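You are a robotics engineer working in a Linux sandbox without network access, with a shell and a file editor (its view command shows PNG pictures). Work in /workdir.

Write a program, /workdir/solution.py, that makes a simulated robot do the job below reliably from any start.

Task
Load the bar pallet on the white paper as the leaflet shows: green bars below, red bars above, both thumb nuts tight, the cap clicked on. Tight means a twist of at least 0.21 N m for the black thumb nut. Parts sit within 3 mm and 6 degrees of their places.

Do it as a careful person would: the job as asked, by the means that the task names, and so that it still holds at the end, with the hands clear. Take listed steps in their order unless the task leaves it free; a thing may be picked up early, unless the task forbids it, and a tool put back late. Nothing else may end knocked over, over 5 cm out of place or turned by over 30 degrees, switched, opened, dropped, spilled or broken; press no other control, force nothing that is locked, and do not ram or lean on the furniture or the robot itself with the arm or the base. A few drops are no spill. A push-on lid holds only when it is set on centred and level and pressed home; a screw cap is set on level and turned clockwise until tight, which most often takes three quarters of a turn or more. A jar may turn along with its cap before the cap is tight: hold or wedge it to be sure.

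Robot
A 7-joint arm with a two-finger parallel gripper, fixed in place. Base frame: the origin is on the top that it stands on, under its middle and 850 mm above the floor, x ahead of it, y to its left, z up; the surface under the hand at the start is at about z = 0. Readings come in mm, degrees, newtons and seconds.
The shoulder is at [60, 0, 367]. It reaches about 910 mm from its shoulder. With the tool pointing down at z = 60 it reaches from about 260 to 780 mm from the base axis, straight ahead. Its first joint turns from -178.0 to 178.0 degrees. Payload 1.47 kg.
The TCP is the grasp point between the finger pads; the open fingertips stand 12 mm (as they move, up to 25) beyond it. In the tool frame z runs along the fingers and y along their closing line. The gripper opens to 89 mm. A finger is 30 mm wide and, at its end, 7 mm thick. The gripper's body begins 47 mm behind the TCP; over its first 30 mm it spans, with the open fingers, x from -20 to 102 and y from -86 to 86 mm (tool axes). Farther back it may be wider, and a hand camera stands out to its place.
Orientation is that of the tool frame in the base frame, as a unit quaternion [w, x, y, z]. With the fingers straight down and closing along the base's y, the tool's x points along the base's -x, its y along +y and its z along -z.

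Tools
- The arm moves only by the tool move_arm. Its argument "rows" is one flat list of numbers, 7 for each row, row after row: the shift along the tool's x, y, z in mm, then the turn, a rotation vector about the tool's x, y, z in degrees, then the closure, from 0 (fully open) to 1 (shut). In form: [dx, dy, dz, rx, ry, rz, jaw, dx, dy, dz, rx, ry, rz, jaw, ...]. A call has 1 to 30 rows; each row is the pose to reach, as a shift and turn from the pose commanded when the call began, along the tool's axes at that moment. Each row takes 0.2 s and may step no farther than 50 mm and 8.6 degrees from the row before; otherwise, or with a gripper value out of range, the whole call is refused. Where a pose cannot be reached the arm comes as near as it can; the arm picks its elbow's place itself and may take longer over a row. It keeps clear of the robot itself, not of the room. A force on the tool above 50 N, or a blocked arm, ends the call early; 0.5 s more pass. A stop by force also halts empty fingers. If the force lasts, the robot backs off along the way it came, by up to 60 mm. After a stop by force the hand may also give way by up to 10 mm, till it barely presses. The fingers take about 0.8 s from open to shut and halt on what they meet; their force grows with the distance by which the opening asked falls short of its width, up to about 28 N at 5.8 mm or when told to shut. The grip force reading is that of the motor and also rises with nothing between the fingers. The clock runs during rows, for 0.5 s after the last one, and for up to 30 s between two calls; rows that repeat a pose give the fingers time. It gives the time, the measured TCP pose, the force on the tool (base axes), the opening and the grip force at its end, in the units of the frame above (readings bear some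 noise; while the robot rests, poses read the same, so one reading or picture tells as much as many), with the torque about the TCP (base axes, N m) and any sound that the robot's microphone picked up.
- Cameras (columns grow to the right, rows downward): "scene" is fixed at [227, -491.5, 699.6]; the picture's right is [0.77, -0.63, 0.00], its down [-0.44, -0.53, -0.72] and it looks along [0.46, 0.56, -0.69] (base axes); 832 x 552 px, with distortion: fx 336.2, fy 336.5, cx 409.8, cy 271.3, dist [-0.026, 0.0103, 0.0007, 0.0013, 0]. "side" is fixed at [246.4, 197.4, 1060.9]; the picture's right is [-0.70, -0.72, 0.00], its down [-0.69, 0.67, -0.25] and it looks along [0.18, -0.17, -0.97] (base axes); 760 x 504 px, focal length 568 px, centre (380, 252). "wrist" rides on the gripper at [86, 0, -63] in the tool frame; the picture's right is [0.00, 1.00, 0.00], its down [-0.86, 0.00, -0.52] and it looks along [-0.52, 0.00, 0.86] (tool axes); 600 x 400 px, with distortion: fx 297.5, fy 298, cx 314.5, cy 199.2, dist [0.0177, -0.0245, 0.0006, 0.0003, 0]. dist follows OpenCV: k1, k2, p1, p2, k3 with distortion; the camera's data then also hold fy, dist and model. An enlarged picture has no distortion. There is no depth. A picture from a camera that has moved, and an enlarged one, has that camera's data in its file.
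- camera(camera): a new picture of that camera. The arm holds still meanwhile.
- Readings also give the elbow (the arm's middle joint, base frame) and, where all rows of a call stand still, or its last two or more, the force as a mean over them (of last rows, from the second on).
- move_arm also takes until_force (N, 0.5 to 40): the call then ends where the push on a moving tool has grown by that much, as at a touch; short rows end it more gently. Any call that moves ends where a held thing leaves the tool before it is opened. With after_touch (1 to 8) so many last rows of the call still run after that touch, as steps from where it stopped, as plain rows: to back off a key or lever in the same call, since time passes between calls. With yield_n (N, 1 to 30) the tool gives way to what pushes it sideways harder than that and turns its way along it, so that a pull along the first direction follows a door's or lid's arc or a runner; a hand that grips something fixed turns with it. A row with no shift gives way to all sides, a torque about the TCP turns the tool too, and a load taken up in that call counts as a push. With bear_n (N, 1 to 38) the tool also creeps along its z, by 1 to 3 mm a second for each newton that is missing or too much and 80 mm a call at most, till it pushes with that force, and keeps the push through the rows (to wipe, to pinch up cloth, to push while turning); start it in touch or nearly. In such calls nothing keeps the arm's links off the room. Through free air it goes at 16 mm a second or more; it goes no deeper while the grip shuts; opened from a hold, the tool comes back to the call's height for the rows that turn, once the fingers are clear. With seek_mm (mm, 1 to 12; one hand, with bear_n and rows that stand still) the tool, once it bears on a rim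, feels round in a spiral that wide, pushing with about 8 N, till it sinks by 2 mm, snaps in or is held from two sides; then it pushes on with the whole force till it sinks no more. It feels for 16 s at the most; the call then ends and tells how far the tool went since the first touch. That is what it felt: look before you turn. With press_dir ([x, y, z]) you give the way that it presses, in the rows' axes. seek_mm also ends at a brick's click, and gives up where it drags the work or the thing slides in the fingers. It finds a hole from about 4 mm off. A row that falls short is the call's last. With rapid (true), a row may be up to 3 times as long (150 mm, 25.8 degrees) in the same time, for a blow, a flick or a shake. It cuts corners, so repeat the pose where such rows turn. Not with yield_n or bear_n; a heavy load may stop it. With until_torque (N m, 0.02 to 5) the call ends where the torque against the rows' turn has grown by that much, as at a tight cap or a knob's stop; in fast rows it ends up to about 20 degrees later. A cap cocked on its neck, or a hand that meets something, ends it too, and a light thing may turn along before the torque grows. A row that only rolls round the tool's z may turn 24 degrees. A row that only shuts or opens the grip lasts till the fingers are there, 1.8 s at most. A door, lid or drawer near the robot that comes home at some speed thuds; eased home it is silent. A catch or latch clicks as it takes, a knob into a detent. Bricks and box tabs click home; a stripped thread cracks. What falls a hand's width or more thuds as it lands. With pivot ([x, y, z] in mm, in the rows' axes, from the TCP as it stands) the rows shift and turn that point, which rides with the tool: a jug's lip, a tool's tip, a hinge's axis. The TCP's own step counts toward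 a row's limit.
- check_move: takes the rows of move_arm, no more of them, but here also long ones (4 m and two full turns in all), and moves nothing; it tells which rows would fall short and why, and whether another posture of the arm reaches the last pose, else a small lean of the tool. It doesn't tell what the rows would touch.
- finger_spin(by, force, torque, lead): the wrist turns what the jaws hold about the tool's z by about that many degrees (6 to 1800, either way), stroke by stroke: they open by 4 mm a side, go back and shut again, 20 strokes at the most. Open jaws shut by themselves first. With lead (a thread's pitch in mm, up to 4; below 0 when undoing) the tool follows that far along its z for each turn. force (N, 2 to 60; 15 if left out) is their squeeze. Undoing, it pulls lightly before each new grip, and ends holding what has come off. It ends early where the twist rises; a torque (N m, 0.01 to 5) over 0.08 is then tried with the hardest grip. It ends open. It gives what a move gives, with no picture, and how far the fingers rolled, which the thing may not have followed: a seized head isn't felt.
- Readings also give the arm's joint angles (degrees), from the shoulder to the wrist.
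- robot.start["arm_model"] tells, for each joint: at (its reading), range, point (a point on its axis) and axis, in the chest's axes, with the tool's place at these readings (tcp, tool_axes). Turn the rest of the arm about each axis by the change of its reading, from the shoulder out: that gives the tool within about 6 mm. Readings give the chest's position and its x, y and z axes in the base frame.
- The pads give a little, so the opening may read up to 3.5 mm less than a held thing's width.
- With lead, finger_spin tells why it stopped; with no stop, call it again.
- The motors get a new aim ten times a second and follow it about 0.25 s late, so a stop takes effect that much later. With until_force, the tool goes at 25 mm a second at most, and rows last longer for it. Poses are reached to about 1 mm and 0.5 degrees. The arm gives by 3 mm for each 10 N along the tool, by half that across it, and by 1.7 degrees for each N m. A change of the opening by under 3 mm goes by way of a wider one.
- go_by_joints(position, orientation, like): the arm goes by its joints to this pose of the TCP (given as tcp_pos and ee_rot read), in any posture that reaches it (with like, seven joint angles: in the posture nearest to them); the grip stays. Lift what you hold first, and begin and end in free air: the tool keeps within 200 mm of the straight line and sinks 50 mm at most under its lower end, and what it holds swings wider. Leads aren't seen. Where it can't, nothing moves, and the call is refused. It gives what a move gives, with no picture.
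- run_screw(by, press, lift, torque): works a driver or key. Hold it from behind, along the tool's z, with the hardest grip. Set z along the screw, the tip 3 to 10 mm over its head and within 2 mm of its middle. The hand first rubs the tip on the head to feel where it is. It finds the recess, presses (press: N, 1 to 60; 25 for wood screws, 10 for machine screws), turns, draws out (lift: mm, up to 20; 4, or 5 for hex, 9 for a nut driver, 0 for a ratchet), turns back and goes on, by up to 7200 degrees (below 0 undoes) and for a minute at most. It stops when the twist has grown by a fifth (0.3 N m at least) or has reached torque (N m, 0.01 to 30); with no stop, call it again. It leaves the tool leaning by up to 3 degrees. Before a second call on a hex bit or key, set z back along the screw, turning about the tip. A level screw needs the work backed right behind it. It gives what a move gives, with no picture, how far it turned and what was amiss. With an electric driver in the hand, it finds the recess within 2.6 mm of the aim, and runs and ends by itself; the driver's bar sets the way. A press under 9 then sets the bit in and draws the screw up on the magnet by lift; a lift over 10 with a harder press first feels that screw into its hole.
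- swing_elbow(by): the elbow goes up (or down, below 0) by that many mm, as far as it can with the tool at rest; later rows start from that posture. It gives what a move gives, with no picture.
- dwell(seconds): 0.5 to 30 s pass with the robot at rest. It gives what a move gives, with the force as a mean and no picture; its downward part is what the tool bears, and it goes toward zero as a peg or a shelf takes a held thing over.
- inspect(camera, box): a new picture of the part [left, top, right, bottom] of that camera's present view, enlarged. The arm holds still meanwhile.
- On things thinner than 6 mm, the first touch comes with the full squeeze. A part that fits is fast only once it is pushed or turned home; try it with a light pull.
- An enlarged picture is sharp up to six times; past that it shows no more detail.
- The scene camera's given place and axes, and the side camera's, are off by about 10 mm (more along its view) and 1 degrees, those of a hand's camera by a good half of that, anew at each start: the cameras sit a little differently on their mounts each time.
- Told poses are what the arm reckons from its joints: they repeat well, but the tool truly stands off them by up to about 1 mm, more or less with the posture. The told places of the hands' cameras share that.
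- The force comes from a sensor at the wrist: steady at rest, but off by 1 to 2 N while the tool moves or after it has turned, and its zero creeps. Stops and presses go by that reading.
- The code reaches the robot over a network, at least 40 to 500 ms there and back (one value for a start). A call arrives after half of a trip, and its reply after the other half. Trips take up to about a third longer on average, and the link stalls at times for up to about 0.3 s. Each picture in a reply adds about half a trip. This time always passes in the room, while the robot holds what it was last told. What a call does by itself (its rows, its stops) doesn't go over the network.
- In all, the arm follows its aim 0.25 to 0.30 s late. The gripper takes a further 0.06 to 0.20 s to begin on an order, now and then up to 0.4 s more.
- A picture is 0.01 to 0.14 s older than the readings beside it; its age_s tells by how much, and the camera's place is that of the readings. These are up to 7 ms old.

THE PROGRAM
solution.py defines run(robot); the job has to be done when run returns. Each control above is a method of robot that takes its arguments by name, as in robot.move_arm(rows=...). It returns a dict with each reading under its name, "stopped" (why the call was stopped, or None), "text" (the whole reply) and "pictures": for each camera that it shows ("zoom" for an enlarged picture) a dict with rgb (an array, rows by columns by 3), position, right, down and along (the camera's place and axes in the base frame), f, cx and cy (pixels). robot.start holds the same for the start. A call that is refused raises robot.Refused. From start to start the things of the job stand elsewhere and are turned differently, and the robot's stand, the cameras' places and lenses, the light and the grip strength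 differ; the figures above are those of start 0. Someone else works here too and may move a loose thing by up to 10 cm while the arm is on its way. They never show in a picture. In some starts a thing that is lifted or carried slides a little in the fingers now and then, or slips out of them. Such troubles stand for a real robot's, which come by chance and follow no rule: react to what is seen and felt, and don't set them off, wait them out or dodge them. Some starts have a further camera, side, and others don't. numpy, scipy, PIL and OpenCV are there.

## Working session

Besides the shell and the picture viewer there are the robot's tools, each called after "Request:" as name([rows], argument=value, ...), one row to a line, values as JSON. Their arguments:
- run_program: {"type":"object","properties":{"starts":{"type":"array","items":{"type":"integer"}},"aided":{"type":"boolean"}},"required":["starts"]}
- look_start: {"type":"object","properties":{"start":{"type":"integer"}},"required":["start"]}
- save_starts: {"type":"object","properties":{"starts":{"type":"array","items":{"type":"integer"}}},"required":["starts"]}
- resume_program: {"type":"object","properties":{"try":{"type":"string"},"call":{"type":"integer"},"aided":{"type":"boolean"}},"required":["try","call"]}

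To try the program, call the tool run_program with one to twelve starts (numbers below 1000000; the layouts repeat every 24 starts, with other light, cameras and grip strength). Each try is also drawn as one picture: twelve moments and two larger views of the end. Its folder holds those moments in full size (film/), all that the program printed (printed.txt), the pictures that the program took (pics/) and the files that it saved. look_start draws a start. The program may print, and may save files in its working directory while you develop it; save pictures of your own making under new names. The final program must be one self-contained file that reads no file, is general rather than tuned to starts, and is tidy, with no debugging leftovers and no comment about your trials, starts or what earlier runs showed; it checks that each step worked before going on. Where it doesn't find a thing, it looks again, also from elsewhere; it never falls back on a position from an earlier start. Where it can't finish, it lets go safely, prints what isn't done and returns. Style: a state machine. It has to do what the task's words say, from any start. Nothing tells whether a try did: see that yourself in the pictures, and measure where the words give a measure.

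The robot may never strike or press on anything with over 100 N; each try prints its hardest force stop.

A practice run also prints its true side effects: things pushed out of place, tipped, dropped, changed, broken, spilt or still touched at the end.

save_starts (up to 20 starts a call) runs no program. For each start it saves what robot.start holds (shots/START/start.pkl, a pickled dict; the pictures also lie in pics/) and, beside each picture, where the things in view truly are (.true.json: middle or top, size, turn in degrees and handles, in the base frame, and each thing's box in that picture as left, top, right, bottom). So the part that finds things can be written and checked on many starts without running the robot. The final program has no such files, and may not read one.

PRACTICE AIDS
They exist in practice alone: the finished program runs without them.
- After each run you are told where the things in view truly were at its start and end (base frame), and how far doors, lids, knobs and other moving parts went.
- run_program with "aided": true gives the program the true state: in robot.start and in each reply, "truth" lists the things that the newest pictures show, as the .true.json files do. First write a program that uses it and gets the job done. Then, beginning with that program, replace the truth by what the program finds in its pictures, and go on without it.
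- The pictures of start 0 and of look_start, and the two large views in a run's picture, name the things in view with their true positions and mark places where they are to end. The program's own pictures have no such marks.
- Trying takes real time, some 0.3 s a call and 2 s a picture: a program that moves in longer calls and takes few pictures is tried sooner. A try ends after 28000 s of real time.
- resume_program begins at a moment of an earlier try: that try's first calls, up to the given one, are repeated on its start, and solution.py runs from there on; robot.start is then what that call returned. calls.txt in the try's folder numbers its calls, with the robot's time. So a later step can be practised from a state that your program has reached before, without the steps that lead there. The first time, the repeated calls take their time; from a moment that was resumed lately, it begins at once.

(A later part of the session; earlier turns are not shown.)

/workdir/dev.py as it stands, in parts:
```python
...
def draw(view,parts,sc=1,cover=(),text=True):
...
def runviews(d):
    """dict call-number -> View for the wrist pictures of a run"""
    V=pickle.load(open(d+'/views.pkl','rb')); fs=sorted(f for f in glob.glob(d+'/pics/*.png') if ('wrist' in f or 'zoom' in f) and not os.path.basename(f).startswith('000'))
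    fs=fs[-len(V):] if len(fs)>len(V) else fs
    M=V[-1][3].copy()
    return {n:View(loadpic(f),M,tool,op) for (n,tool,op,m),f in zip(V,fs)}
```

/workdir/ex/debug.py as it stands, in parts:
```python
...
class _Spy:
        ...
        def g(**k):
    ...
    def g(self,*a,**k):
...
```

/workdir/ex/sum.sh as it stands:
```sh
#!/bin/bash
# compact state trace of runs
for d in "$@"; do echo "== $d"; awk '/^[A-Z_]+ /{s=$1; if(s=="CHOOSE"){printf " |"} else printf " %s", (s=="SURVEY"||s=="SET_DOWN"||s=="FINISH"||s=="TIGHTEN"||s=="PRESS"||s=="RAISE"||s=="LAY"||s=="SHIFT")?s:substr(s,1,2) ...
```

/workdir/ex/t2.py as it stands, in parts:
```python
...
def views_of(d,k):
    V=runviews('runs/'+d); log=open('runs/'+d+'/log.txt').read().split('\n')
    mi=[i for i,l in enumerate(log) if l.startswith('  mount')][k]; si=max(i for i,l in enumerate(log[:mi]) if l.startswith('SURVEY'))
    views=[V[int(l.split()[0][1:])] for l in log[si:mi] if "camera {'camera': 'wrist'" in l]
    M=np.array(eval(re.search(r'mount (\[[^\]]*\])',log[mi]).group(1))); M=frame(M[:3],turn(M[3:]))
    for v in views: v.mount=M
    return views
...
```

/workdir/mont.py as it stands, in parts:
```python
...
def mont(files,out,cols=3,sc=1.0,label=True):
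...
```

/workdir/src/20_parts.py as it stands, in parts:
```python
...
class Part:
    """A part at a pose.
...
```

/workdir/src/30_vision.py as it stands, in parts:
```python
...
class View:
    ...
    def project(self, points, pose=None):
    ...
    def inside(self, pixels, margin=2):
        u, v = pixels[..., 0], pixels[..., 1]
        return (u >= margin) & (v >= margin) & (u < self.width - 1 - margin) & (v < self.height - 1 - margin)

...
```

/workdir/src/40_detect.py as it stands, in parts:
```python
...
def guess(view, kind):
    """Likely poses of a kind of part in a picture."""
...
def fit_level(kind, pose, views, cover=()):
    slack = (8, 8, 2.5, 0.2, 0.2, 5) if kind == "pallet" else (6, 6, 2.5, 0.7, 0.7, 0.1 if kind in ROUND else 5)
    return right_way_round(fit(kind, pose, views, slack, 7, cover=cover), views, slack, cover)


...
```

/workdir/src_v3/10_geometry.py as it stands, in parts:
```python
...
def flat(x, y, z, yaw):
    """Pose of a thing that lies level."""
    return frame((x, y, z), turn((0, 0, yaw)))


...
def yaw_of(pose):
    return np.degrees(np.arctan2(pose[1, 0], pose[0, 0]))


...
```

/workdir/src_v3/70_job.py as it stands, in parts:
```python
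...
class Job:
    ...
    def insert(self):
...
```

```bash
cd /workdir
ex/sum.sh runs/021_start*
```

```text
== runs/021_start48
 SURVEY |g .(0.3) |g .(-0.5) |g AP PI AL AL IN CH(0.5) |g AP PI AL SURVEY |g AP PI AL AL SET_DOWN |g .(-0.9) |g AP PI AL SET_DOWN |g ~(0.2) |d .(1.3) |r ~(-0.7) |r .(-0.6) |r .(-0.5) |r .(-1.4) |r .(-0.2) |s .(0.9) |n AP PI AL IN TIGHTEN(9.5)(4.1)(-0.0) CH(0.4) |n AP PI AL IN TIGHTEN(8.8)(4.3)(-0.1) CH(-0.2) |c AP PI AL IN PRESS CH(1.9) | FINISH
== runs/021_start49
 SURVEY |r AP PI SET_DOWN | SHIFT SURVEY |g .(-0.5) |g .(-0.2) |g .(-0.2) |g AP PI AL SET_DOWN |g ~(-0.1) |g AP PI AL SET_DOWN |g .(-0.7) |d .(0.8) |r .(-0.8) |r .(-0.7) |r .(-0.7) |r .(-0.3) |r ~(-0.4) |s .(0.5) |n AP PI AL IN TIGHTEN(9.0)(4.2)(0.1) CH(0.3) |n AP PI AL IN TIGHTEN(9.2)(4.4)(0.3)(0.2) CH(0.3) |c AP PI AL IN PRESS CH(1.1) | FINISH
== runs/021_start50
 SURVEY |g .(0.2) |g .(0.9) |g AP PI AL SET_DOWN |g .(-0.3) |g AP PI AL SET_DOWN |g .(0.4) |g AP PI AL SET_DOWN |g .(-0.5) |d .(0.7) |r .(-0.5) |r .(-0.3) |r .(-0.2) |r .(-0.3) |r .(-0.1) |s .(0.1) |n AP PI AL IN TIGHTEN(8.2)(3.9)(-0.1) CH(0.1) |n AP PI AL IN TIGHTEN(8.7)(3.8)(-0.5) CH(-0.3) |c AP PI AL IN PRESS CH(0.8) | FINISH
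== runs/021_start51
 SURVEY |g .(-0.0) |g .(-0.1) |g AP PI AL SET_DOWN |g .(-0.2) |g AP PI AL SET_DOWN |g .(1.3) |g AP PI AL SET_DOWN |g AP PI AL IN~~ AL AL IN CH(-0.8) |d .(0.9) |r .(-0.4) |r .(-0.2) |r .(-0.6) |r AP PI AP PI AP PI AP PI SURVEY |r AP PI AL AL IN CH(-1.2) |r AP PI AL IN~ AL IN CH(-0.7) |s .(0.5) |n AP PI AL IN TIGHTEN(8.8)(4.1)(0.4) CH(0.5) |n AP PI AL IN TIGHTEN(8.8)(4.4)(-0.1) CH(-0.4) | SURVEY |c AP PI AL IN PRESS!50N AL AL SET_DOWN |c AP PI AL IN PRESS CH(1.4) | FINISH
== runs/021_start52
 SURVEY |g .(-0.5) |g .(1.2) |g .(-0.5) |g AP PI AL SET_DOWN |g .(-1.0) |g AP PI AP PI AL IN~~ AL SET_DOWN |g .(-0.5) |d .(0.6) |r .(-0.5) |r .(-0.8) |r .(-1.3) |r .(0.7) |r ~(-0.3) |s .(0.3) |n AP PI AL IN TIGHTEN(8.4)(3.6)(-0.5) CH(-0.6) |n AP PI AL IN TIGHTEN(8.4)(4.0)(-0.2) CH(-0.2) |c AP PI AL IN PRESS CH(1.1) | FINISH
== runs/021_start53
 SURVEY |g .(0.0) |g .(0.8) |g .(0.4) |g AP PI AL SET_DOWN |g AP PI AL SURVEY |g ~(-1.0) |g AP PI AL SET_DOWN |g .(2.0) |d .(1.9) |r AP PI AL AL IN CH(0.3) |r AP PI AL IN~~ AL IN CH(0.4) |r .(0.2) |r AP PI AL AL IN CH(0.4) |r .(0.6) |s .(1.7) |n AP PI AL IN TIGHTEN(10.1)(5.4)(1.2) CH(1.6) |n AP PI AL IN TIGHTEN(9.5)(4.8)(0.7) CH(0.6) |c AP PI AL IN PRESS CH(1.7) | FINISH
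== runs/021_start54
 SURVEY |n AP PI SET_DOWN | RAISE LAY SURVEY |n AP PI SET_DOWN | SHIFT SURVEY |g .(-0.6) |g .(-0.4) |g .(-0.7) |g .(-0.5) |g .(-1.1) |d .(0.6) |r .(-0.3) |r .(-0.5) |r .(-1.4) |r .(-0.8) |r .(-0.6) |s .(0.1) |n AP PI AL IN TIGHTEN(8.3)(3.7)(0.0) CH(-0.7) |n AP PI AL IN TIGHTEN(9.4)(4.3)(-0.2) CH(-0.1) |c AP PI AL IN PRESS CH(1.1) | FINISH
== runs/021_start55
 SURVEY |g AP PI AL SURVEY |g .(-0.5) |g .(-0.4) |g AP PI AL SET_DOWN |g .(-0.5) |g .(-1.0) |g AP PI AL SET_DOWN |g AP PI AL IN~~ AL IN~ CH(-1.4) |d .(0.3) |r .(-0.9) |r .(-0.6) |r .(-0.6) |r AP PI AL AL IN CH(0.2) |r AP PI AL IN~~ CH(-0.6) |s .(-0.1) |n AP PI AL IN TIGHTEN(8.9)(4.0)(-0.3) CH(-0.1) |n AP PI AL IN TIGHTEN(8.9)(4.5)(-0.2) CH(-0.6) |c AP PI AL AL AL AL AL AL AL AL AL AL AL AL AL AL FINISH SET_DOWN
== runs/021_start56
 SURVEY SURVEY | RAISE LAY SURVEY |g AP PI AP PI AP PI AP PI SURVEY |g .(-0.1) |g .(-0.4) |g .(-0.3) |g ~(-1.6) |g .(-0.4) |d .(0.8) |r .(-0.7) |r .(-1.6) |r ~(-1.6) |r .(-0.6) |r .(-0.8) | SURVEY | SURVEY | SURVEY | SURVEY | FINISH
== runs/021_start57
 SURVEY |g .(-0.7) |g .(-0.0) |g .(0.1) |g ~(-1.4) |g .(0.9) |d .(0.6) |r .(-0.7) |r .(-0.3) |r .(-0.5) |r .(-0.7) |r .(-0.5) |s .(0.0) |n AP PI AL IN~ TIGHTEN(8.6)(4.2)(0.2) CH(0.2) |n AP PI AL IN TIGHTEN(8.8)(4.1)(0.0) CH(-0.0) |c AP PI AL IN PRESS CH(1.4) | FINISH
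== runs/021_start58
 SURVEY |g AP PI AP |g .(-0.8) |g .(-0.7) |g .(0.1) |g AP PI AL!R!R!R!R!R!R!R!R AL!R!R!R!R!R!R!R!R AL!R!R!R!R!R!R!R!R SET_DOWN!R!R!R!R!R!R!R!R!R!R!R!R!R!R!R!R!R!R!R!R!R!R!R!R!R!R!R!R!R!R!R!R!R SET_DOWN!R!R!R!R!R!R!R!R!R!R!R!R!R!R!R!R!R!R!R!R!R!R!R!R!R!R!R!R!R!R!R!R SET_DOWN!R!R!R!R!R!R!R!R!R!R!R!R!R!R!R!R!R!R!R!R!R!R!R!R!R!R!R!R!R!R!R!R!R!R!R!R!R!R!R!R!R!R SET_DOWN!R!R!R!R!R!R!R!R!R!R!R!R!R!R!R!R!R!R!R!R!R!R!R!R!R!R!R!R!R!R!R!R!R!R!R!R!R!R!R!R!R!R!R SET_DOWN!R!R!R!R!R!R!R!R!R!R!R!R!R!R!R!R!R!R!R!R!R!R!R!R!R!R!R!R!R!R!R!R!R!R!R!R!R!R!R!R!R!R!R SET_DOWN!R!R!R!R!R!R!R!R!R!R!R!R!R!R!R!R!R!R!R!R!R!R!R!R!R!R!R!R!R!R!R!R!R!R!R!R!R!R!R!R!R!R SET_DOWN!R!R!R!R!R!R!R!R!R!R!R!R!R!R!R!R!R!R!R!R!R!R!R!R!R!R!R!R!R!R!R!R!R!R!R!R!R!R!R!R!R!R SET_DOWN!R!R!R!R!R!R!R!R!R!R!R!R!R!R!R!R!R!R!R!R!R!R!R!R!R!R!R!R!R!R!R!R!R!R!R!R!R!R!R!R!R!R!R SET_DOWN!R!R!R!R!R!R!R!R!R!R!R!R!R!R!R!R!R!R!R!R!R!R!R!R!R!R!R!R!R!R!R!R!R!R!R!R!R!R!R!R!R!R!R SET_DOWN!R!R!R!R!R!R!R!R!R!R!R!R!R!R!R!R!R!R!R!R!R!R!R!R!R!R!R!R!R!R!R!R!R!R!R!R!R!R!R!R!R!R SET_DOWN!R!R!R!R!R!R!R!R!R!R!R!R!R!R!R!R!R!R!R!R!R!R!R!R!R!R!R!R!R!R!R!R!R!R!R!R!R!R!R!R!R!R SET_DOWN!R!R!R!R!R!R!R!R!R!R!R!R!R!R!R!R!R!R!R!R!R!R!R!R!R!R!R!R!R!R!R!R!R!R!R!R!R!R!R!R!R!R!R SET_DOWN!R!R!R!R!R!R!R!R!R!R!R!R!R!R!R!R!R!R!R!R!R!R!R!R!R!R!R!R!R!R!R!R!R!R!R!R!R!R!R!R!R!R!R SET_DOWN!R!R!R!R!R!R!R!R!R!R!R!R!R!R!R!R!R!R!R!R!R!R!R!R!R!R!R!R!R!R!R!R!R!R!R!R!R!R!R!R!R!R FINISH SET_DOWN!R!R!R!R!R!R!R!R!R!R!R!R!R!R!R!R!R!R!R!R!R!R!R!R!R!R!R!R!R!R!R!R!R!R!R!R!R!R!R!R!R!R
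== runs/021_start59
 SURVEY |g .(0.1) |g .(-0.2) |g .(0.2) |g AP PI AL SET_DOWN |g .(0.0) |g AP PI AL SET_DOWN |g .(-0.7) |d .(1.0) |r .(-0.4) |r ~(-0.9) |r .(-0.3) |r .(-0.9) |r .(-0.3) |s .(2.9) |n AP PI AL IN~ TIGHTEN(8.5)(4.0)(-0.2) CH(-0.1) |n AP PI AL IN TIGHTEN(9.0)(3.4)(-0.5) CH(-0.6) |c AP PI AL IN PRESS CH(1.1) | FINISH
```

```bash
cd /workdir && grep -n -E "^(CHOOSE|SURVEY|CHECK|SET_DOWN|APPROACH|PICK|FINISH)|target|mount" runs/021_start58/log.txt | cut -c1-150 | tail -60; grep -c check runs/021_start58/log.txt;  grep -n -B12 -A8 "above 50\|exceed\|50 N" runs/021_start51/log.txt | cut -c1-170 | head -60
```

```text
1:SURVEY 
25:  mount [-5.3, 4.0, 2.3, 0.4, 0.4, 0.3] pallet ('[ 452.2 -217.2   -0.5] y0.1 t0.1', (0.93), 825)
41:CHOOSE 
42:  target green [ -32.1 -344.    12.7] y-148.3 t0.1 0.92 tool [ -44.  -351.4   38.1] y31.7 t0.1 cpu 0.1
43:APPROACH green
47:  target green [ -32.1 -343.5   12. ] y-148.2 t0.8 0.86 tool [ -44.3 -351.1   37.2] y31.8 t0.8 cpu 0.3
48:PICK green
53:APPROACH green
56:CHOOSE green
57:  target green [ 260.  -213.5   15.7] y90.9 t1.3 0.85 tool [ 259.2 -199.4   41.1] y90.9 t1.3 cpu 0.8
58:APPROACH green
62:  target green [ 260.2 -214.4   14. ] y91.1 t0.0 0.69 tool [ 259.9 -200.4   39.4] y91.1 t0.0 cpu 0.6
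63:PICK green
80:CHECK green
86:CHOOSE green
87:  target green [ 209.7 -214.2   14.7] y89.2 t0.6 0.88 tool [ 209.7 -200.1   40.1] y-90.8 t0.6 cpu 1.0
88:APPROACH green
91:  target green [ 210.5 -212.9   14.8] y89.0 t0.5 0.83 tool [ 210.7 -198.7   40. ] y-91.0 t0.5 cpu 0.5
92:PICK green
109:CHECK green
115:CHOOSE green
116:  target green [ -49.4 -404.6   11. ] y-148.6 t0.7 0.93 tool [ -61.4 -412.2   36.3] y31.4 t0.7 cpu 2.1
117:APPROACH green
122:  target green [ -49.2 -403.8   11.5] y-148.7 t0.5 0.91 tool [ -61.4 -411.2   36.8] y31.3 t0.5 cpu 0.5
123:PICK green
141:CHECK green
147:CHOOSE green
148:  target green [ 159.9 -213.1   14.2] y90.2 t1.0 0.91 tool [ 159.5 -198.8   39.5] y-89.8 t1.0 cpu 2.4
149:APPROACH green
153:  target green [ 160.4 -213.3   15. ] y90.1 t0.7 0.76 tool [ 160.4 -199.    40.2] y-89.9 t0.7 cpu 1.4
154:PICK green
187:SET_DOWN green
223:SET_DOWN green
258:SET_DOWN green
303:SET_DOWN green
349:SET_DOWN green
395:SET_DOWN green
440:SET_DOWN green
485:SET_DOWN green
531:SET_DOWN green
577:SET_DOWN green
622:SET_DOWN green
667:SET_DOWN green
713:SET_DOWN green
759:SET_DOWN green
804:FINISH green
805:SET_DOWN green
0
```

```bash
cd /workdir && sed -n 147,175p runs/021_start58/log.txt | cut -c1-260; tail -5 runs/021_start58/log.txt | cut -c1-200; grep -n -m3 -i "refus" runs/021_start58/calls.txt | cut -c1-600; sed -n 95,104p runs/021_start58/calls.txt | cut -c1-400
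```

```text
CHOOSE green
  target green [ 159.9 -213.1   14.2] y90.2 t1.0 0.91 tool [ 159.5 -198.8   39.5] y-89.8 t1.0 cpu 2.4
APPROACH green
   #106 168s go_by_ [ 186.7 -260.4  200.4] F [-0.2  0.3  0. ] o 32.4  [-64 -24   0 163   0  40  15]  
   #107 169s go_by_ [ 157.6 -197.7  165.8] F [ 0.1 -0.1  0.1] o 32.4  [-74 -37  14 178  15  38  16]  
   #109 camera {'camera': 'wrist'}
  target green [ 160.4 -213.3   15. ] y90.1 t0.7 0.76 tool [ 160.4 -199.    40.2] y-89.9 t0.7 cpu 1.4
PICK green
   #110 173s move_a [ 160.6 -198.3   83. ] F [ 0.3  0.1 -0.2] o 38.3    
   #112 177s move_a [ 159.9 -198.9   40. ] F [-0.1  0.  -0.1] o 38.3 {'until_force': 7}   
   #113 178s move_a [ 159.8 -198.9   40. ] F [-0.2 -0.1  0.7] o 24.8    
   #114 179s move_a [ 159.8 -198.7   69.6] F [-0.3 -0.1 -1.8] o 24.8    
   #115 181s move_a [ 160.1 -197.2  164.8] F [-0.1  0.1 -1.9] o 24.8    
ALIGN green
   # 115 go_by_joints REFUSED it found no way there; nothing moved
   # 115 go_by_joints REFUSED it found no way there; nothing moved
   # 115 go_by_joints REFUSED it found no way there; nothing moved
   # 115 go_by_joints REFUSED it found no way there; nothing moved
   # 115 go_by_joints REFUSED it found no way there; nothing moved
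   # 115 go_by_joints REFUSED it found no way there; nothing moved
   # 115 go_by_joints REFUSED it found no way there; nothing moved
   # 115 go_by_joints REFUSED it found no way there; nothing moved
ALIGN green
   # 115 go_by_joints REFUSED it found no way there; nothing moved
   # 115 go_by_joints REFUSED it found no way there; nothing moved
   # 115 go_by_joints REFUSED it found no way there; nothing moved
   # 115 go_by_joints REFUSED it found no way there; nothing moved
   # 115 go_by_joints REFUSED it found no way there; nothing moved
   # 115 go_by_joints REFUSED it found no way there; nothing moved
   # 145 go_by_joints REFUSED it found no way there; nothing moved
   # 145 go_by_joints REFUSED it found no way there; nothing moved
   #146 310s move_a [ 160.4 -197.5   40. ] F [ 0.2  0.1 -1.5] o 24.8 {'until_force': 5}  STOP stopped in row 27: touchw's line, as far along as the tool got 
   #147 311s move_a [ 160.3 -197.6   40.1] F [0.2 0.  0.1] o 38.3    
   #148 314s move_a [ 159.6 -196.9  220.2] F [ 0.1 -0.1 -0.1] o 38.3    
95 147.6 s go_by_joints
96 149.2 s move_arm
97 150.3 s dwell
98 150.5 s camera
99 152.0 s move_arm
100 155.6 s move_arm
101 157.5 s move_arm
102 158.8 s move_arm
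103 160.7 s move_arm
104 161.8 s dwell
```

```bash
cd /workdir && n=$(grep -n "^PRESS" runs/021_start51/log.txt | head -1 | cut -d: -f1); sed -n $((n-24)),$((n+22))p runs/021_start51/log.txt | cut -c1-200; echo; n=$(grep -n "^PICK cap" runs/021_start55/log.txt | head -1 | cut -d: -f1); sed -n $((n-8)),$((n+42))p runs/021_start55/log.txt | cut -c1-200
```

```text
   #590 inspect {'camera': 'wrist', 'box': [246, 96, 379, 185]}
   #591 1165s move_a [381.   48.3 194.8] F [-2.1  0.6  0.6] o 88.8    
   #593 camera {'camera': 'wrist'}
   #594 inspect {'camera': 'wrist', 'box': [246, 151, 381, 241]}
   #595 1170s go_by_ [337.   49.5 165.5] F [-1.3  0.6  0.9] o 88.8  [ -5 -22  -3 178 -77  -2  70]  
  target cap [405.6  48.7  16.4] y-2.4 t24.8 1.0 tool [395.5  48.8  38.2] y-0.5 t24.8 cpu 1.6
PICK cap
   #596 1172s move_a [378.7  49.5  76. ] F [-2.1  0.5  0.7] o 32.8    
   #598 1175s move_a [395.5  48.5  38.2] F [-0.1  0.   0.1] o 32.8 {'until_force': 7}   
   #599 1176s move_a [395.2  48.8  38.5] F [-0.3  0.5  0.8] o 19.5    
   #600 1178s move_a [383.1  48.9  65.7] F [-0.1 -0.3  0. ] o 19.5    
   #601 1179s move_a [336.4  49.3 164.8] F [ 0.2  0.  -0.3] o 19.5    
ALIGN cap
   #602 1181s go_by_ [288.5 163.7 169.8] F [ 0.2 -0.6  0. ] o 19.5  [ 53 -26 -20 172 -38  26  39]  
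   #603 1183s go_by_ [205.  252.6 175.2] F [ 0.4 -0.6 -0.1] o 19.5  [ 59 -18   1 164   1  34  -1]  
   #604 1184s move_a [205.6 251.5 155. ] F [ 0.5 -0.6 -0.1] o 19.5    
   #606 camera {'camera': 'wrist'}
   #607 inspect {'camera': 'wrist', 'box': [193, 198, 435, 360]}
  held (array([ 0.1,  0.3, 23.7]), [0.0, -0.001, -1.0]) 1.0
  pallet True [219.5 251.4  -0.7] y88.5 t0.2 0.91
  pin 2 goal [205.3 252.1 110. ] y60.3 t0.2
INSERT cap
   #608 1187s move_a [204.8 252.1 125.9] F [ 0.6 -0.8  0.1] o 19.5    
   #609 1190s move_a [205.6 252.9 112.3] F [ 0.6  3.6 -3.4] o 19.5 {'until_force': 4}  STOP stopped in row 10: touchw's line, as far along as the tool got {'heard': 'snap'}
PRESS cap
   #610 1192s move_a [206.4 254.2 104. ] F [-2.5 -2.3 21.3] o 19.5 {'until_force': 24}   
   #611 1193s move_a [206.4 254.2 103.9] F [-0.2  0.9 10.1] o 19.5    
   #612 1195s move_a [206.5 254.2 103.2] F [-4.4 -2.9 37.5] o 19.5 {'until_force': 32}   
   #613 1196s move_a [206.5 254.2 103.2] F [-3.4 -1.  31.4] o 19.5    
   #614 1198s move_a [206.5 254.2 104.2] F [-1.2 -0.7  7.5] o 19.5 {'until_force': 39}  STOP stopped in row 6: the force on the tool passed its limit at 52 N (the  {'heard': 'pop'}
   #615 1199s move_a [206.4 254.  105.1] F [ 0.4  1.3 -0.6] o 19.5    
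   #616 1200s move_a [206.2 254.6 135.9] F [ 0.2  0.2 -0.1] o 19.5    
ALIGN cap
   #617 1201s move_a [205.  252.4 154. ] F [ 0.1  0.2 -0.1] o 19.5    
   #619 camera {'camera': 'wrist'}
   #620 inspect {'camera': 'wrist', 'box': [193, 199, 435, 361]}
  held (array([-1. ,  0.3, 13.9]), [0.157, 0.017, -0.987]) 1.0
  pallet True [219.4 251.   -0.8] y88.6 t0.2 0.89
ALIGN cap
SET_DOWN cap
   #621 1206s go_by_ [233.7 280.7 300.3] F [-0.3  0.1 -0.5] o 19.5  [ 56 -26   2 146   1  60  89]  
   #623 camera {'camera': 'wrist'}
   #624 inspect {'camera': 'wrist', 'box': [185, 218, 446, 392]}
  held (array([-0.4,  0. , 14.3]), [0.157, 0.017, -0.987]) 1.0
   #625 1211s go_by_ [371.4 147.7 232.9] F [ 0.4  0.1 -0.2] o 19.5  [ 27 -13  -1 147  -2  51 111]  
   #626 1213s go_by_ [508.8  14.7 165. ] F [1.9 0.2 0. ] o 19.5  [  5  16  -1 125  -6  47 144]  
   #628 1215s move_a [491.6   1.5  67.3] F [1.6 0.2 0. ] o 19.5    

CHOOSE nut
  target cap [452.2 191.2  17. ] y-0.0 t0.1 0.99 tool [452.1 191.2  41. ] y-18.6 t0.1 cpu 0.2
APPROACH cap
   #512 1106s go_by_ [426.9 177.1 199.6] F [-0.3 -0.1 -0.2] o 45.6  [ 40   0 -14 140   0  40  44]  
   #513 1107s go_by_ [451.8 191.9 164.8] F [-0.2 -0.5 -0.2] o 45.6  [ 26  10   0 136   0  35  46]  
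   #515 camera {'camera': 'wrist'}
   #516 inspect {'camera': 'wrist', 'box': [252, 103, 387, 193]}
  target cap [452.1 190.7  16.6] y-0.0 t0.5 1.0 tool [451.9 190.7  40.6] y-11.5 t0.5 cpu 0.3
PICK cap
   #517 1111s move_a [451.2 191.5 164.7] F [-0.2 -0.5 -0.1] o 32.9    
   #518 1112s move_a [451.8 191.   82.8] F [ 0.1 -0.3  0.3] o 32.9    
   #520 1115s move_a [451.3 191.   41.2] F [-0.2  0.1  0. ] o 32.9 {'until_force': 7}   
   #521 1116s move_a [451.3 191.   41.2] F [0.  0.1 0.3] o 19.6    
   #522 1118s move_a [451.3 191.   70.4] F [ 0.1  0.1 -0.1] o 19.6    
   #523 1119s move_a [450.1 190.3 165. ] F [-0.1  0.2  0.3] o 19.6    
ALIGN cap
   #524 1121s go_by_ [204.1 355.6 176.3] F [-0.1  0.2  0. ] o 19.6  [ 54  -1  14 146   0  34  -7]  
   #525 1122s move_a [203.9 355.5 155.7] F [-0.2 -0.1 -0.2] o 19.6    
   #527 camera {'camera': 'wrist'}
   #528 inspect {'camera': 'wrist', 'box': [213, 190, 436, 339]}
  held (array([ 2.4, -0.5, 22.7]), [0.0, 0.001, -1.0]) 1.0
  pallet False [218.2 354.8   0.1] y86.2 t0.0 0.75
   #529 1129s go_by_ [217.6 353.6 381. ] F [ 0.3  0.2 -0.1] o 19.6  [ 66 -18   0 126   0  72  90]  
   #531 camera {'camera': 'wrist'}
  pallet True [217.  355.5   0.1] y86.2 t0.0 0.92
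ALIGN cap
   #532 1134s go_by_ [203.  353.9 173.6] F [ 0.1 -0.1  0.2] o 19.6  [ 71  -1  -3 146   0  34  -7]  
   #533 1135s move_a [203.1 354.8 153.9] F [0. 0. 0.] o 19.6    
   #535 camera {'camera': 'wrist'}
   #536 inspect {'camera': 'wrist', 'box': [209, 188, 437, 340]}
  held (array([ 2. , -0.4, 22.9]), [0.0, 0.001, -1.0]) 1.0
  pallet False [217.  355.5   0.1] y86.2 t0.0 0.92
   #537 1141s go_by_ [217.9 353.3 380.1] F [ 0.1 -0.2 -0.2] o 19.6  [ 67 -18  -1 126   0  71 -90]  
   #539 camera {'camera': 'wrist'}
  pallet True [217.4 355.4   0.1] y86.2 t0.0 0.9
ALIGN cap
   #540 1145s go_by_ [203.2 354.3 174.1] F [ 0.1  0.1 -0.1] o 19.6  [ 60  -1   8 146   0  34  -6]  
   #541 1146s move_a [202.6 354.8 153.8] F [ 0.3 -0.2 -0.2] o 19.6    
   #543 camera {'camera': 'wrist'}
   #544 inspect {'camera': 'wrist', 'box': [209, 189, 436, 341]}
  held (array([ 2.1, -0.1, 22.9]), [0.001, 0.002, -1.0]) 1.0
  pallet False [217.4 355.4   0.1] y86.2 t0.0 0.9
   #545 1152s go_by_ [218.  353.6 380.4] F [-0.1  0.  -0.3] o 19.6  [ 66 -17   0 126   0  72  90]  
   #547 camera {'camera': 'wrist'}
  pallet True [217.2 355.1   0.1] y86.2 t0.0 0.9
ALIGN cap
   #548 1157s go_by_ [202.4 353.9 172.9] F [ 0.  -0.1 -0.6] o 19.6  [ 71  -1  -3 147   0  34  -6]  
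   #549 1158s move_a [202.3 354.4 153.7] F [ 0.  -0.2 -0.1] o 19.6    
   #551 camera {'camera': 'wrist'}
   #552 inspect {'camera': 'wrist', 'box': [210, 189, 438, 340]}
  held (array([ 1.9, -0.5, 22.8]), [0.001, 0.003, -1.0]) 1.0
```

```bash
cd /workdir && cat > ex/v9.py <<'E'
import sys; sys.path.insert(0,'/workdir'); sys.path.insert(0,'/workdir/ex')
from t2 import *
V=views_of('021_start56',1); V2=views_of('021_start56',5)
ims=[]
for v in V[2:]+V2[2:]:
    p=np.array([498,306,12.]); 
    if v.inside(v.project(p),20):
        G=guess(v,'strap'); F=[fit_level('strap',g,[v]) for g in G]
        print(v.tool[:3,3].round(),[(g[:2,3].round(),round(yaw_of(g)),round(f.share,2)) for g,f in zip(G,F)])
        ims.append(draw(v,F))
V=runviews('runs/021_start55'); v=V[527]
ims=ims[:5]+[draw(v,[Part('pallet',flat(217.2,355.3,0.1,86.2))])]
mont(ims,'tmp/a.png',3,.85)
E
python3 ex/v9.py; grep -E "strap|mount" runs/021_start56/log.txt | cut -c1-140
```

```text
[288. 444. 380.] []
[288. 444. 210.] []
[287. 446. 210.] []
[287. 445. 380.] []
[324. 198. 380.] []
[324. 198. 210.] []
  mount [-3.4, -1.6, -5.2, 0.3, 0.4, 0.2] pallet ('[352.5 142.1  77.3] y124.8 t56.9', (0.67), 274)
  mount [-3.9, -0.3, -5.0, 0.5, 0.6, -0.3] pallet ('[351.4 141.   77.8] y125.2 t57.1', (0.77), 215)
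  mount [-4.4, -1.7, -3.5, 0.4, 0.7, -0.3] pallet ('[258.7 149.6  -1.8] y130.8 t0.2', (0.94), 796)
  mount [-4.3, -2.1, -3.9, 0.4, 0.6, -0.2] pallet ('[258.7 150.   -1.3] y130.7 t0.1', (0.95), 686)
  mount [-4.3, -2.1, -3.9, 0.4, 0.6, -0.2] pallet ('[258.7 149.4  -1.4] y130.2 t0.1', (0.93), 461)
  mount [-4.3, -2.1, -3.9, 0.4, 0.6, -0.2] pallet ('[258.8 149.2  -1.4] y130.1 t0.1', (0.93), 350)
  mount [-4.3, -2.1, -3.9, 0.4, 0.6, -0.2] pallet ('[258.7 149.3  -1.4] y130.1 t0.1', (0.93), 541)
  mount [-4.3, -2.1, -3.9, 0.4, 0.6, -0.2] pallet ('[258.8 149.4  -1.4] y130.2 t0.1', (0.97), 433)
```

View /workdir/tmp/a.png

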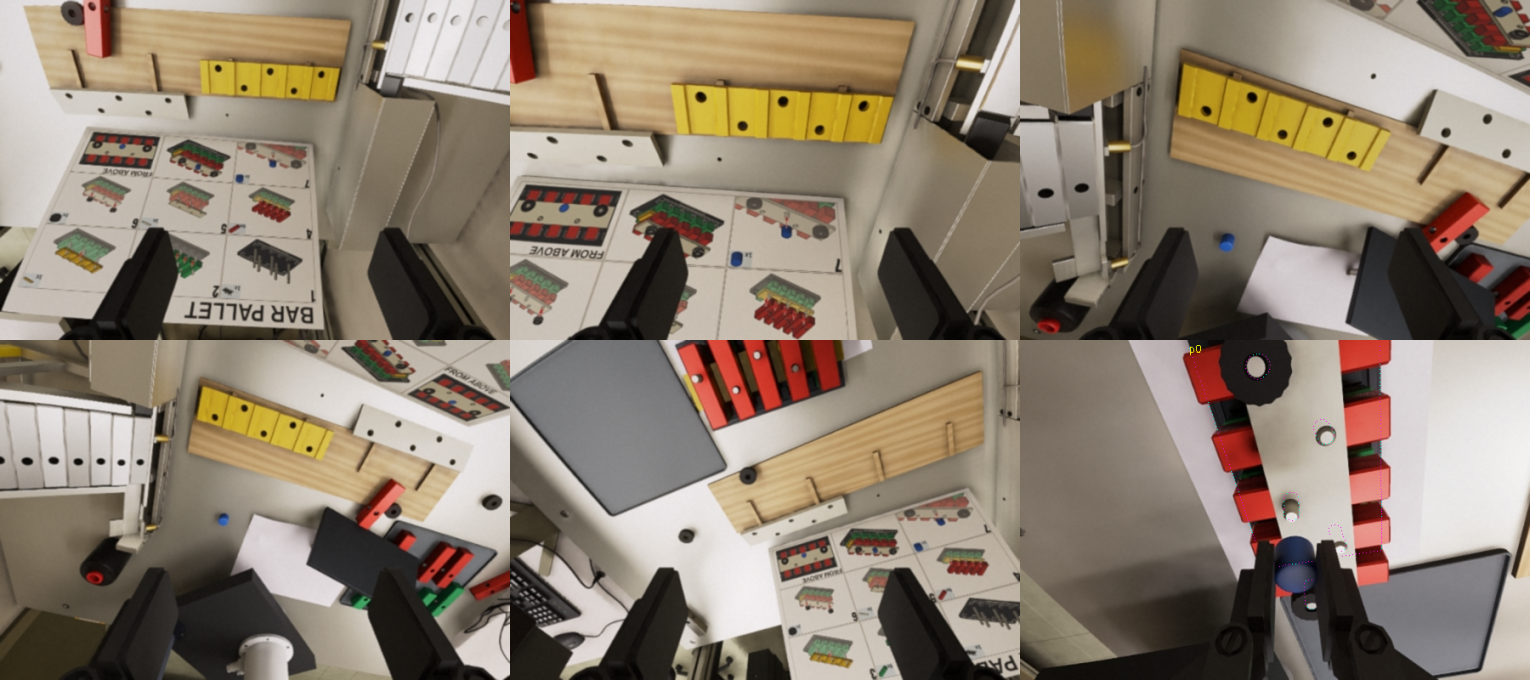

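```bash
cd /workdir && n=$(grep -n "^PICK green" runs/021_start56/log.txt | head -1 | cut -d: -f1); sed -n $((n-6)),$((n+44))p runs/021_start56/log.txt | grep -v -E "camera|inspect" | cut -c1-170; echo; n=$(grep -n "^SURVEY red" runs/021_start51/log.txt | head -1 | cut -d: -f1); sed -n $((n-50)),$((n))p runs/021_start51/log.txt | grep -v -E "camera|inspect"| cut -c1-170; sed -n 38,60p runs/020_start8/log.txt | grep -v -E "camera|inspect"| cut -c1-170
```

```text
  target green [327.4 -23.   14.7] y-143.1 t0.5 0.93 tool [316.3 -31.5  40.1] y-143.1 t0.5 cpu 0.7
APPROACH green
   #107 187s go_by_ [347.9 -34.5 199.8] F [-3.   1.3  0.1] o 88.4  [-10 -23   3 163   2  41 134]  
   #108 188s go_by_ [316.3 -32.4 165.5] F [-3.4  1.2 -0.4] o 88.4  [-10 -24   3 170   3  34 134]  
  target green [327.9 -22.4  12.8] y-143.3 t0.4 0.63 tool [316.9 -30.6  38.3] y-143.3 t0.4 cpu 1.0
PICK green
   #111 193s move_a [316.9 -30.5  80.1] F [-3.   1.4  0.2] o 38.3    
   #113 195s move_a [317.  -31.   45.4] F [-0.4 -0.1  1.8] o 38.3 {'until_force': 7}  STOP stopped in row 9: touchw's line, as far along as the tool got 
   #114 196s move_a [317.  -30.9  45.4] F [-0.3 -0.5  0.1] o 38.3    
   #115 198s move_a [318.  -30.  165.1] F [-0.6  0.  -0.7] o 38.3    
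APPROACH green
   #116 199s go_by_ [317.9 -29.8 165.1] F [-0.3  0.6 -0.2] o 38.3  [ -8 -23   2 170   1  34 136]  
  target green [327.4 -22.6  13.4] y-143.4 t0.5 0.72 tool [316.3 -30.8  38.9] y-143.4 t0.5 cpu 1.0
PICK green
   #119 203s move_a [316.6 -30.8  80.5] F [-0.5  0.4  0. ] o 38.3    
   #121 206s move_a [317.1 -31.2  45.4] F [ 0.2 -0.1 -0.3] o 38.3 {'until_force': 7}  STOP stopped in row 9: touchw's line, as far along as the tool got 
   #122 207s move_a [317.1 -31.3  45.4] F [-0.5 -0.2  0.9] o 38.3    
   #123 208s move_a [317.5 -30.  164.9] F [ 0.  -0.7 -0.2] o 38.3    
APPROACH green
   #124 210s go_by_ [317.2 -30.2 164.6] F [ 0.3 -0.6 -0.1] o 38.3  [ -9 -23   3 170   1  34 136]  
   #127 214s go_by_ [347.9 -32.1 199.5] F [ 0.1 -0.4  0.1] o 38.3  [ -8 -23   2 163   2  40 135]  
   #128 218s go_by_ [325.7 -23.3 164.9] F [ 5.1 -2.3 -0.1] o 38.3  [ -2 -16   0 163  -8  40 -33]  
  target green [327.3 -22.3  13.5] y-142.5 t0.4 0.62 tool [311.2 -34.7  38.8] y37.5 t8.4 cpu 1.5
PICK green
   #129 219s move_a [315.9 -30.9  80.1] F [ 5.8 -2.2 -0.4] o 38.3    
   #131 222s move_a [311.9 -34.   45.1] F [-0.1  0.2 -0.2] o 38.3 {'until_force': 7}  STOP stopped in row 9: touchw's line, as far along as the tool got 
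   #132 223s move_a [311.9 -34.   45.2] F [-0.4  0.2 -0.1] o 38.3    
   #133 224s move_a [325.3 -23.3 165.3] F [-0.2 -0.1  0.1] o 38.3    
APPROACH green
   #134 225s go_by_ [325.6 -22.9 165.2] F [-0.5  0.   0.3] o 38.3  [ -3 -17   2 164  -7  40 -33]  
  target green [326.3 -22.8  14.6] y-142.4 t0.1 0.64 tool [315.2 -31.3  40. ] y37.6 t0.1 cpu 1.0
PICK green
   #137 228s move_a [314.7 -31.  164.3] F [ 0.6 -0.7  0. ] o 38.3    
   #138 230s move_a [315.  -31.   81.8] F [ 0.2 -0.6  0.4] o 38.3    
   #140 233s move_a [314.9 -31.5  45.3] F [-0.2  0.2  0.1] o 38.3 {'until_force': 7}  STOP stopped in row 9: touchw's line, as far along as the tool got 
   #141 233s move_a [315.2 -31.5  45.4] F [-0.1  0.3  0. ] o 38.3    
   #142 235s move_a [314.6 -31.1 165.2] F [ 0.1  0.4 -0.1] o 38.3    
SURVEY green
   #143 236s move_a [314.8 -31.1 165.3] F [-0.3  0.1  0.3] o 88.4    
   #144 238s go_by_ [435.7 -43.3 380.2] F [0.1 0.1 0. ] o 88.4  [ -7 -19   0 128   0  72   0]  
   #150 246s go_by_ [435.5 -43.1 379.5] F [-6.5  2.1 -0.4] o 88.4  [  -4  -19   -2  128   -1   72 -164]  

   #300 474s move_a [201.8 252.5 129.6] F [ 0.2  0.1 -1.6] o 24.8    
   #301 476s move_a [201.9 252.4  86.9] F [ 0.   0.1 -1.7] o 24.8 {'until_force': 7}   
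   #302 478s move_a [201.7 252.5  80.8] F [ 0.1 -0.2 -1.9] o 24.8 {'until_force': 7}  STOP stopped in row 6: touchw's line, as far along as the tool got 
CHECK red
   #303 480s move_a [201.8 252.9  80.9] F [0.  0.1 0.2] o 31.3    
   #304 482s move_a [201.5 251.9 165.3] F [-0.1  0.1 -0.4] o 32.3    
  pallet True [217.3 252.4  -0.8] y90.6 t0.2 0.88
  on pin -0.6 ((0.77), [0.3, 0.3])
CHOOSE red
  target red [429.8 -39.8  14.5] y88.7 t0.0 0.85 tool [430.1 -25.8  39.9] y-91.3 t0.0 cpu 0.1
APPROACH red
   #307 485s go_by_ [324.4 116.6 165. ] F [ 0.4  0.  -0.1] o 32.3  [ 24 -16   0 165   0  32  69]  
   #308 486s go_by_ [429.9 -26.8 165.2] F [ 1.1  0.  -0.4] o 32.3  [  6  -1 -10 149   0  32  88]  
  target red [429.4 -41.7  13.2] y88.7 t0.4 0.74 tool [429.7 -27.5  38.5] y-91.3 t0.4 cpu 0.5
PICK red
   #311 490s move_a [430.3 -27.2  79.8] F [1.1 0.1 0. ] o 38.4    
   #313 493s move_a [430.  -27.2  45.5] F [0.2 0.3 0.6] o 38.4 {'until_force': 7}  STOP stopped in row 9: touchw's line, as far along as the tool got 
   #314 494s move_a [429.9 -27.3  45.6] F [0.3 0.  0.4] o 38.4    
   #315 495s move_a [429.7 -26.7 165.4] F [ 0.  -0.2 -0.2] o 38.4    
APPROACH red
   #316 496s go_by_ [429.5 -26.8 165. ] F [ 0.1 -0.1 -0.2] o 38.4  [  8  -1 -12 149  -1  32  88]  
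  target red [429.2 -41.6  13.4] y88.7 t0.4 0.74 tool [429.6 -27.4  38.7] y-91.3 t0.4 cpu 0.5
PICK red
   #319 500s move_a [429.9 -27.1  80.2] F [-0.1 -0.3 -0.1] o 38.4    
   #321 503s move_a [430.  -26.7  45.4] F [0.4 0.1 1. ] o 38.4 {'until_force': 7}  STOP stopped in row 9: touchw's line, as far along as the tool got 
   #322 504s move_a [429.8 -26.9  45.5] F [0.3 0.  0.6] o 38.4    
   #323 505s move_a [428.9 -26.6 165.2] F [-0.1  0.  -0.2] o 38.4    
APPROACH red
   #324 506s go_by_ [429.2 -26.5 164.9] F [ 0.  -0.2  0. ] o 38.4  [ 10  -1 -14 149  -2  32  88]  
   #327 513s go_by_ [429.4 -26.3 165.1] F [-0.2 -0.2 -0.1] o 38.4  [ 11  -1 -15 149  -1  32 -92]  
  target red [429.2 -41.9  13.8] y88.6 t0.5 0.7 tool [429.6 -27.7  39.1] y88.6 t0.5 cpu 0.5
PICK red
   #328 514s move_a [430.  -27.7  80.9] F [-0.1 -0.3 -0.1] o 38.4    
   #330 517s move_a [430.3 -27.3  45.4] F [ 0.  -0.4  0.9] o 38.4 {'until_force': 7}  STOP stopped in row 9: touchw's line, as far along as the tool got 
   #331 518s move_a [429.2 -27.3  45.6] F [0.  0.1 0.2] o 38.4    
   #332 520s move_a [428.7 -27.  165.3] F [-0.2  0.  -0.2] o 38.4    
APPROACH red
   #333 521s go_by_ [429.  -27.  164.9] F [-0.1  0.  -0.3] o 38.4  [ 10  -1 -14 149  -1  32 -92]  
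  target red [429.3 -40.5  11.1] y88.6 t0.2 0.9 tool [429.2 -46.6  36.5] y88.6 t0.2 cpu 0.5
PICK red
   #336 524s move_a [428.8 -47.5 164.7] F [0.1 0.1 0. ] o 38.4    
   #337 525s move_a [428.8 -46.6  78.1] F [-0.2 -0.2  0. ] o 38.4    
   #339 528s move_a [429.8 -46.8  45.5] F [-0.3 -0.3  1.1] o 38.4 {'until_force': 7}  STOP stopped in row 9: touchw's line, as far along as the tool got 
   #340 529s move_a [429.7 -46.8  45.6] F [ 0.  -0.5  0.6] o 38.4    
   #341 531s move_a [428.9 -47.2 165.2] F [0.  0.1 0.1] o 38.4    
SURVEY red
  berth [280.5 129.6   0. ] y100.7 t0.0 pallet [352.5 141.6  77.9] y124.7 t57.2 cpu 10.3
APPROACH green
   #27 64s go_by_ [347.6 -34.3 200.1] F [ 0.5 -0.1  2.2] o 88.9  [ -8 -23   1 163   1  41 135]  
   #28 65s go_by_ [317.1 -31.6 165.2] F [0.7 0.  2.4] o 88.9  [ -8 -23   2 170   1  34 135]  
  target green [327.5 -23.   15.3] y-144.0 t0.4 0.73 tool [316.3 -31.1  40.8] y-144.0 t0.4 cpu 1.0
PICK green
   #31 68s move_a [315.9 -30.4  83. ] F [0.5 0.  2.7] o 37.4    
   #33 71s move_a [316.4 -31.4  45. ] F [ 0.4 -0.1  0.3] o 37.4 {'until_force': 7}  STOP stopped in row 9: touchw's line, as far along as the tool got 
   #34 72s move_a [316.6 -31.3  45. ] F [0. 0. 0.] o 37.4    
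   #35 74s move_a [316.2 -30.5 164.7] F [ 0.2 -0.1 -0.6] o 37.4    
APPROACH green
   #36 74s go_by_ [316.5 -30.4 164.6] F [ 0.2  0.  -0.2] o 37.4  [ -9 -23   3 170   2  33 136]  
  target green [327.4 -22.8  15.5] y-144.1 t0.3 0.69 tool [316.2 -30.9  41. ] y-144.1 t0.3 cpu 1.0
PICK green
   #39 78s move_a [315.9 -30.8  82.9] F [-0.1 -0.2 -0.2] o 37.4    
   #41 81s move_a [316.2 -30.8  45. ] F [0.7 0.3 0.2] o 37.4 {'until_force': 7}  STOP stopped in row 9: touchw's line, as far along as the tool got 
   #42 82s move_a [316.4 -30.8  45. ] F [0.2 0.4 0.7] o 37.4    
   #43 83s move_a [316.1 -30.2 164.3] F [0.  0.3 0. ] o 37.4    
APPROACH green
   #44 84s go_by_ [316.1 -30.2 164.4] F [-0.3  0.2 -0.2] o 37.4  [ -8 -24   2 171   1  33 137]  
```

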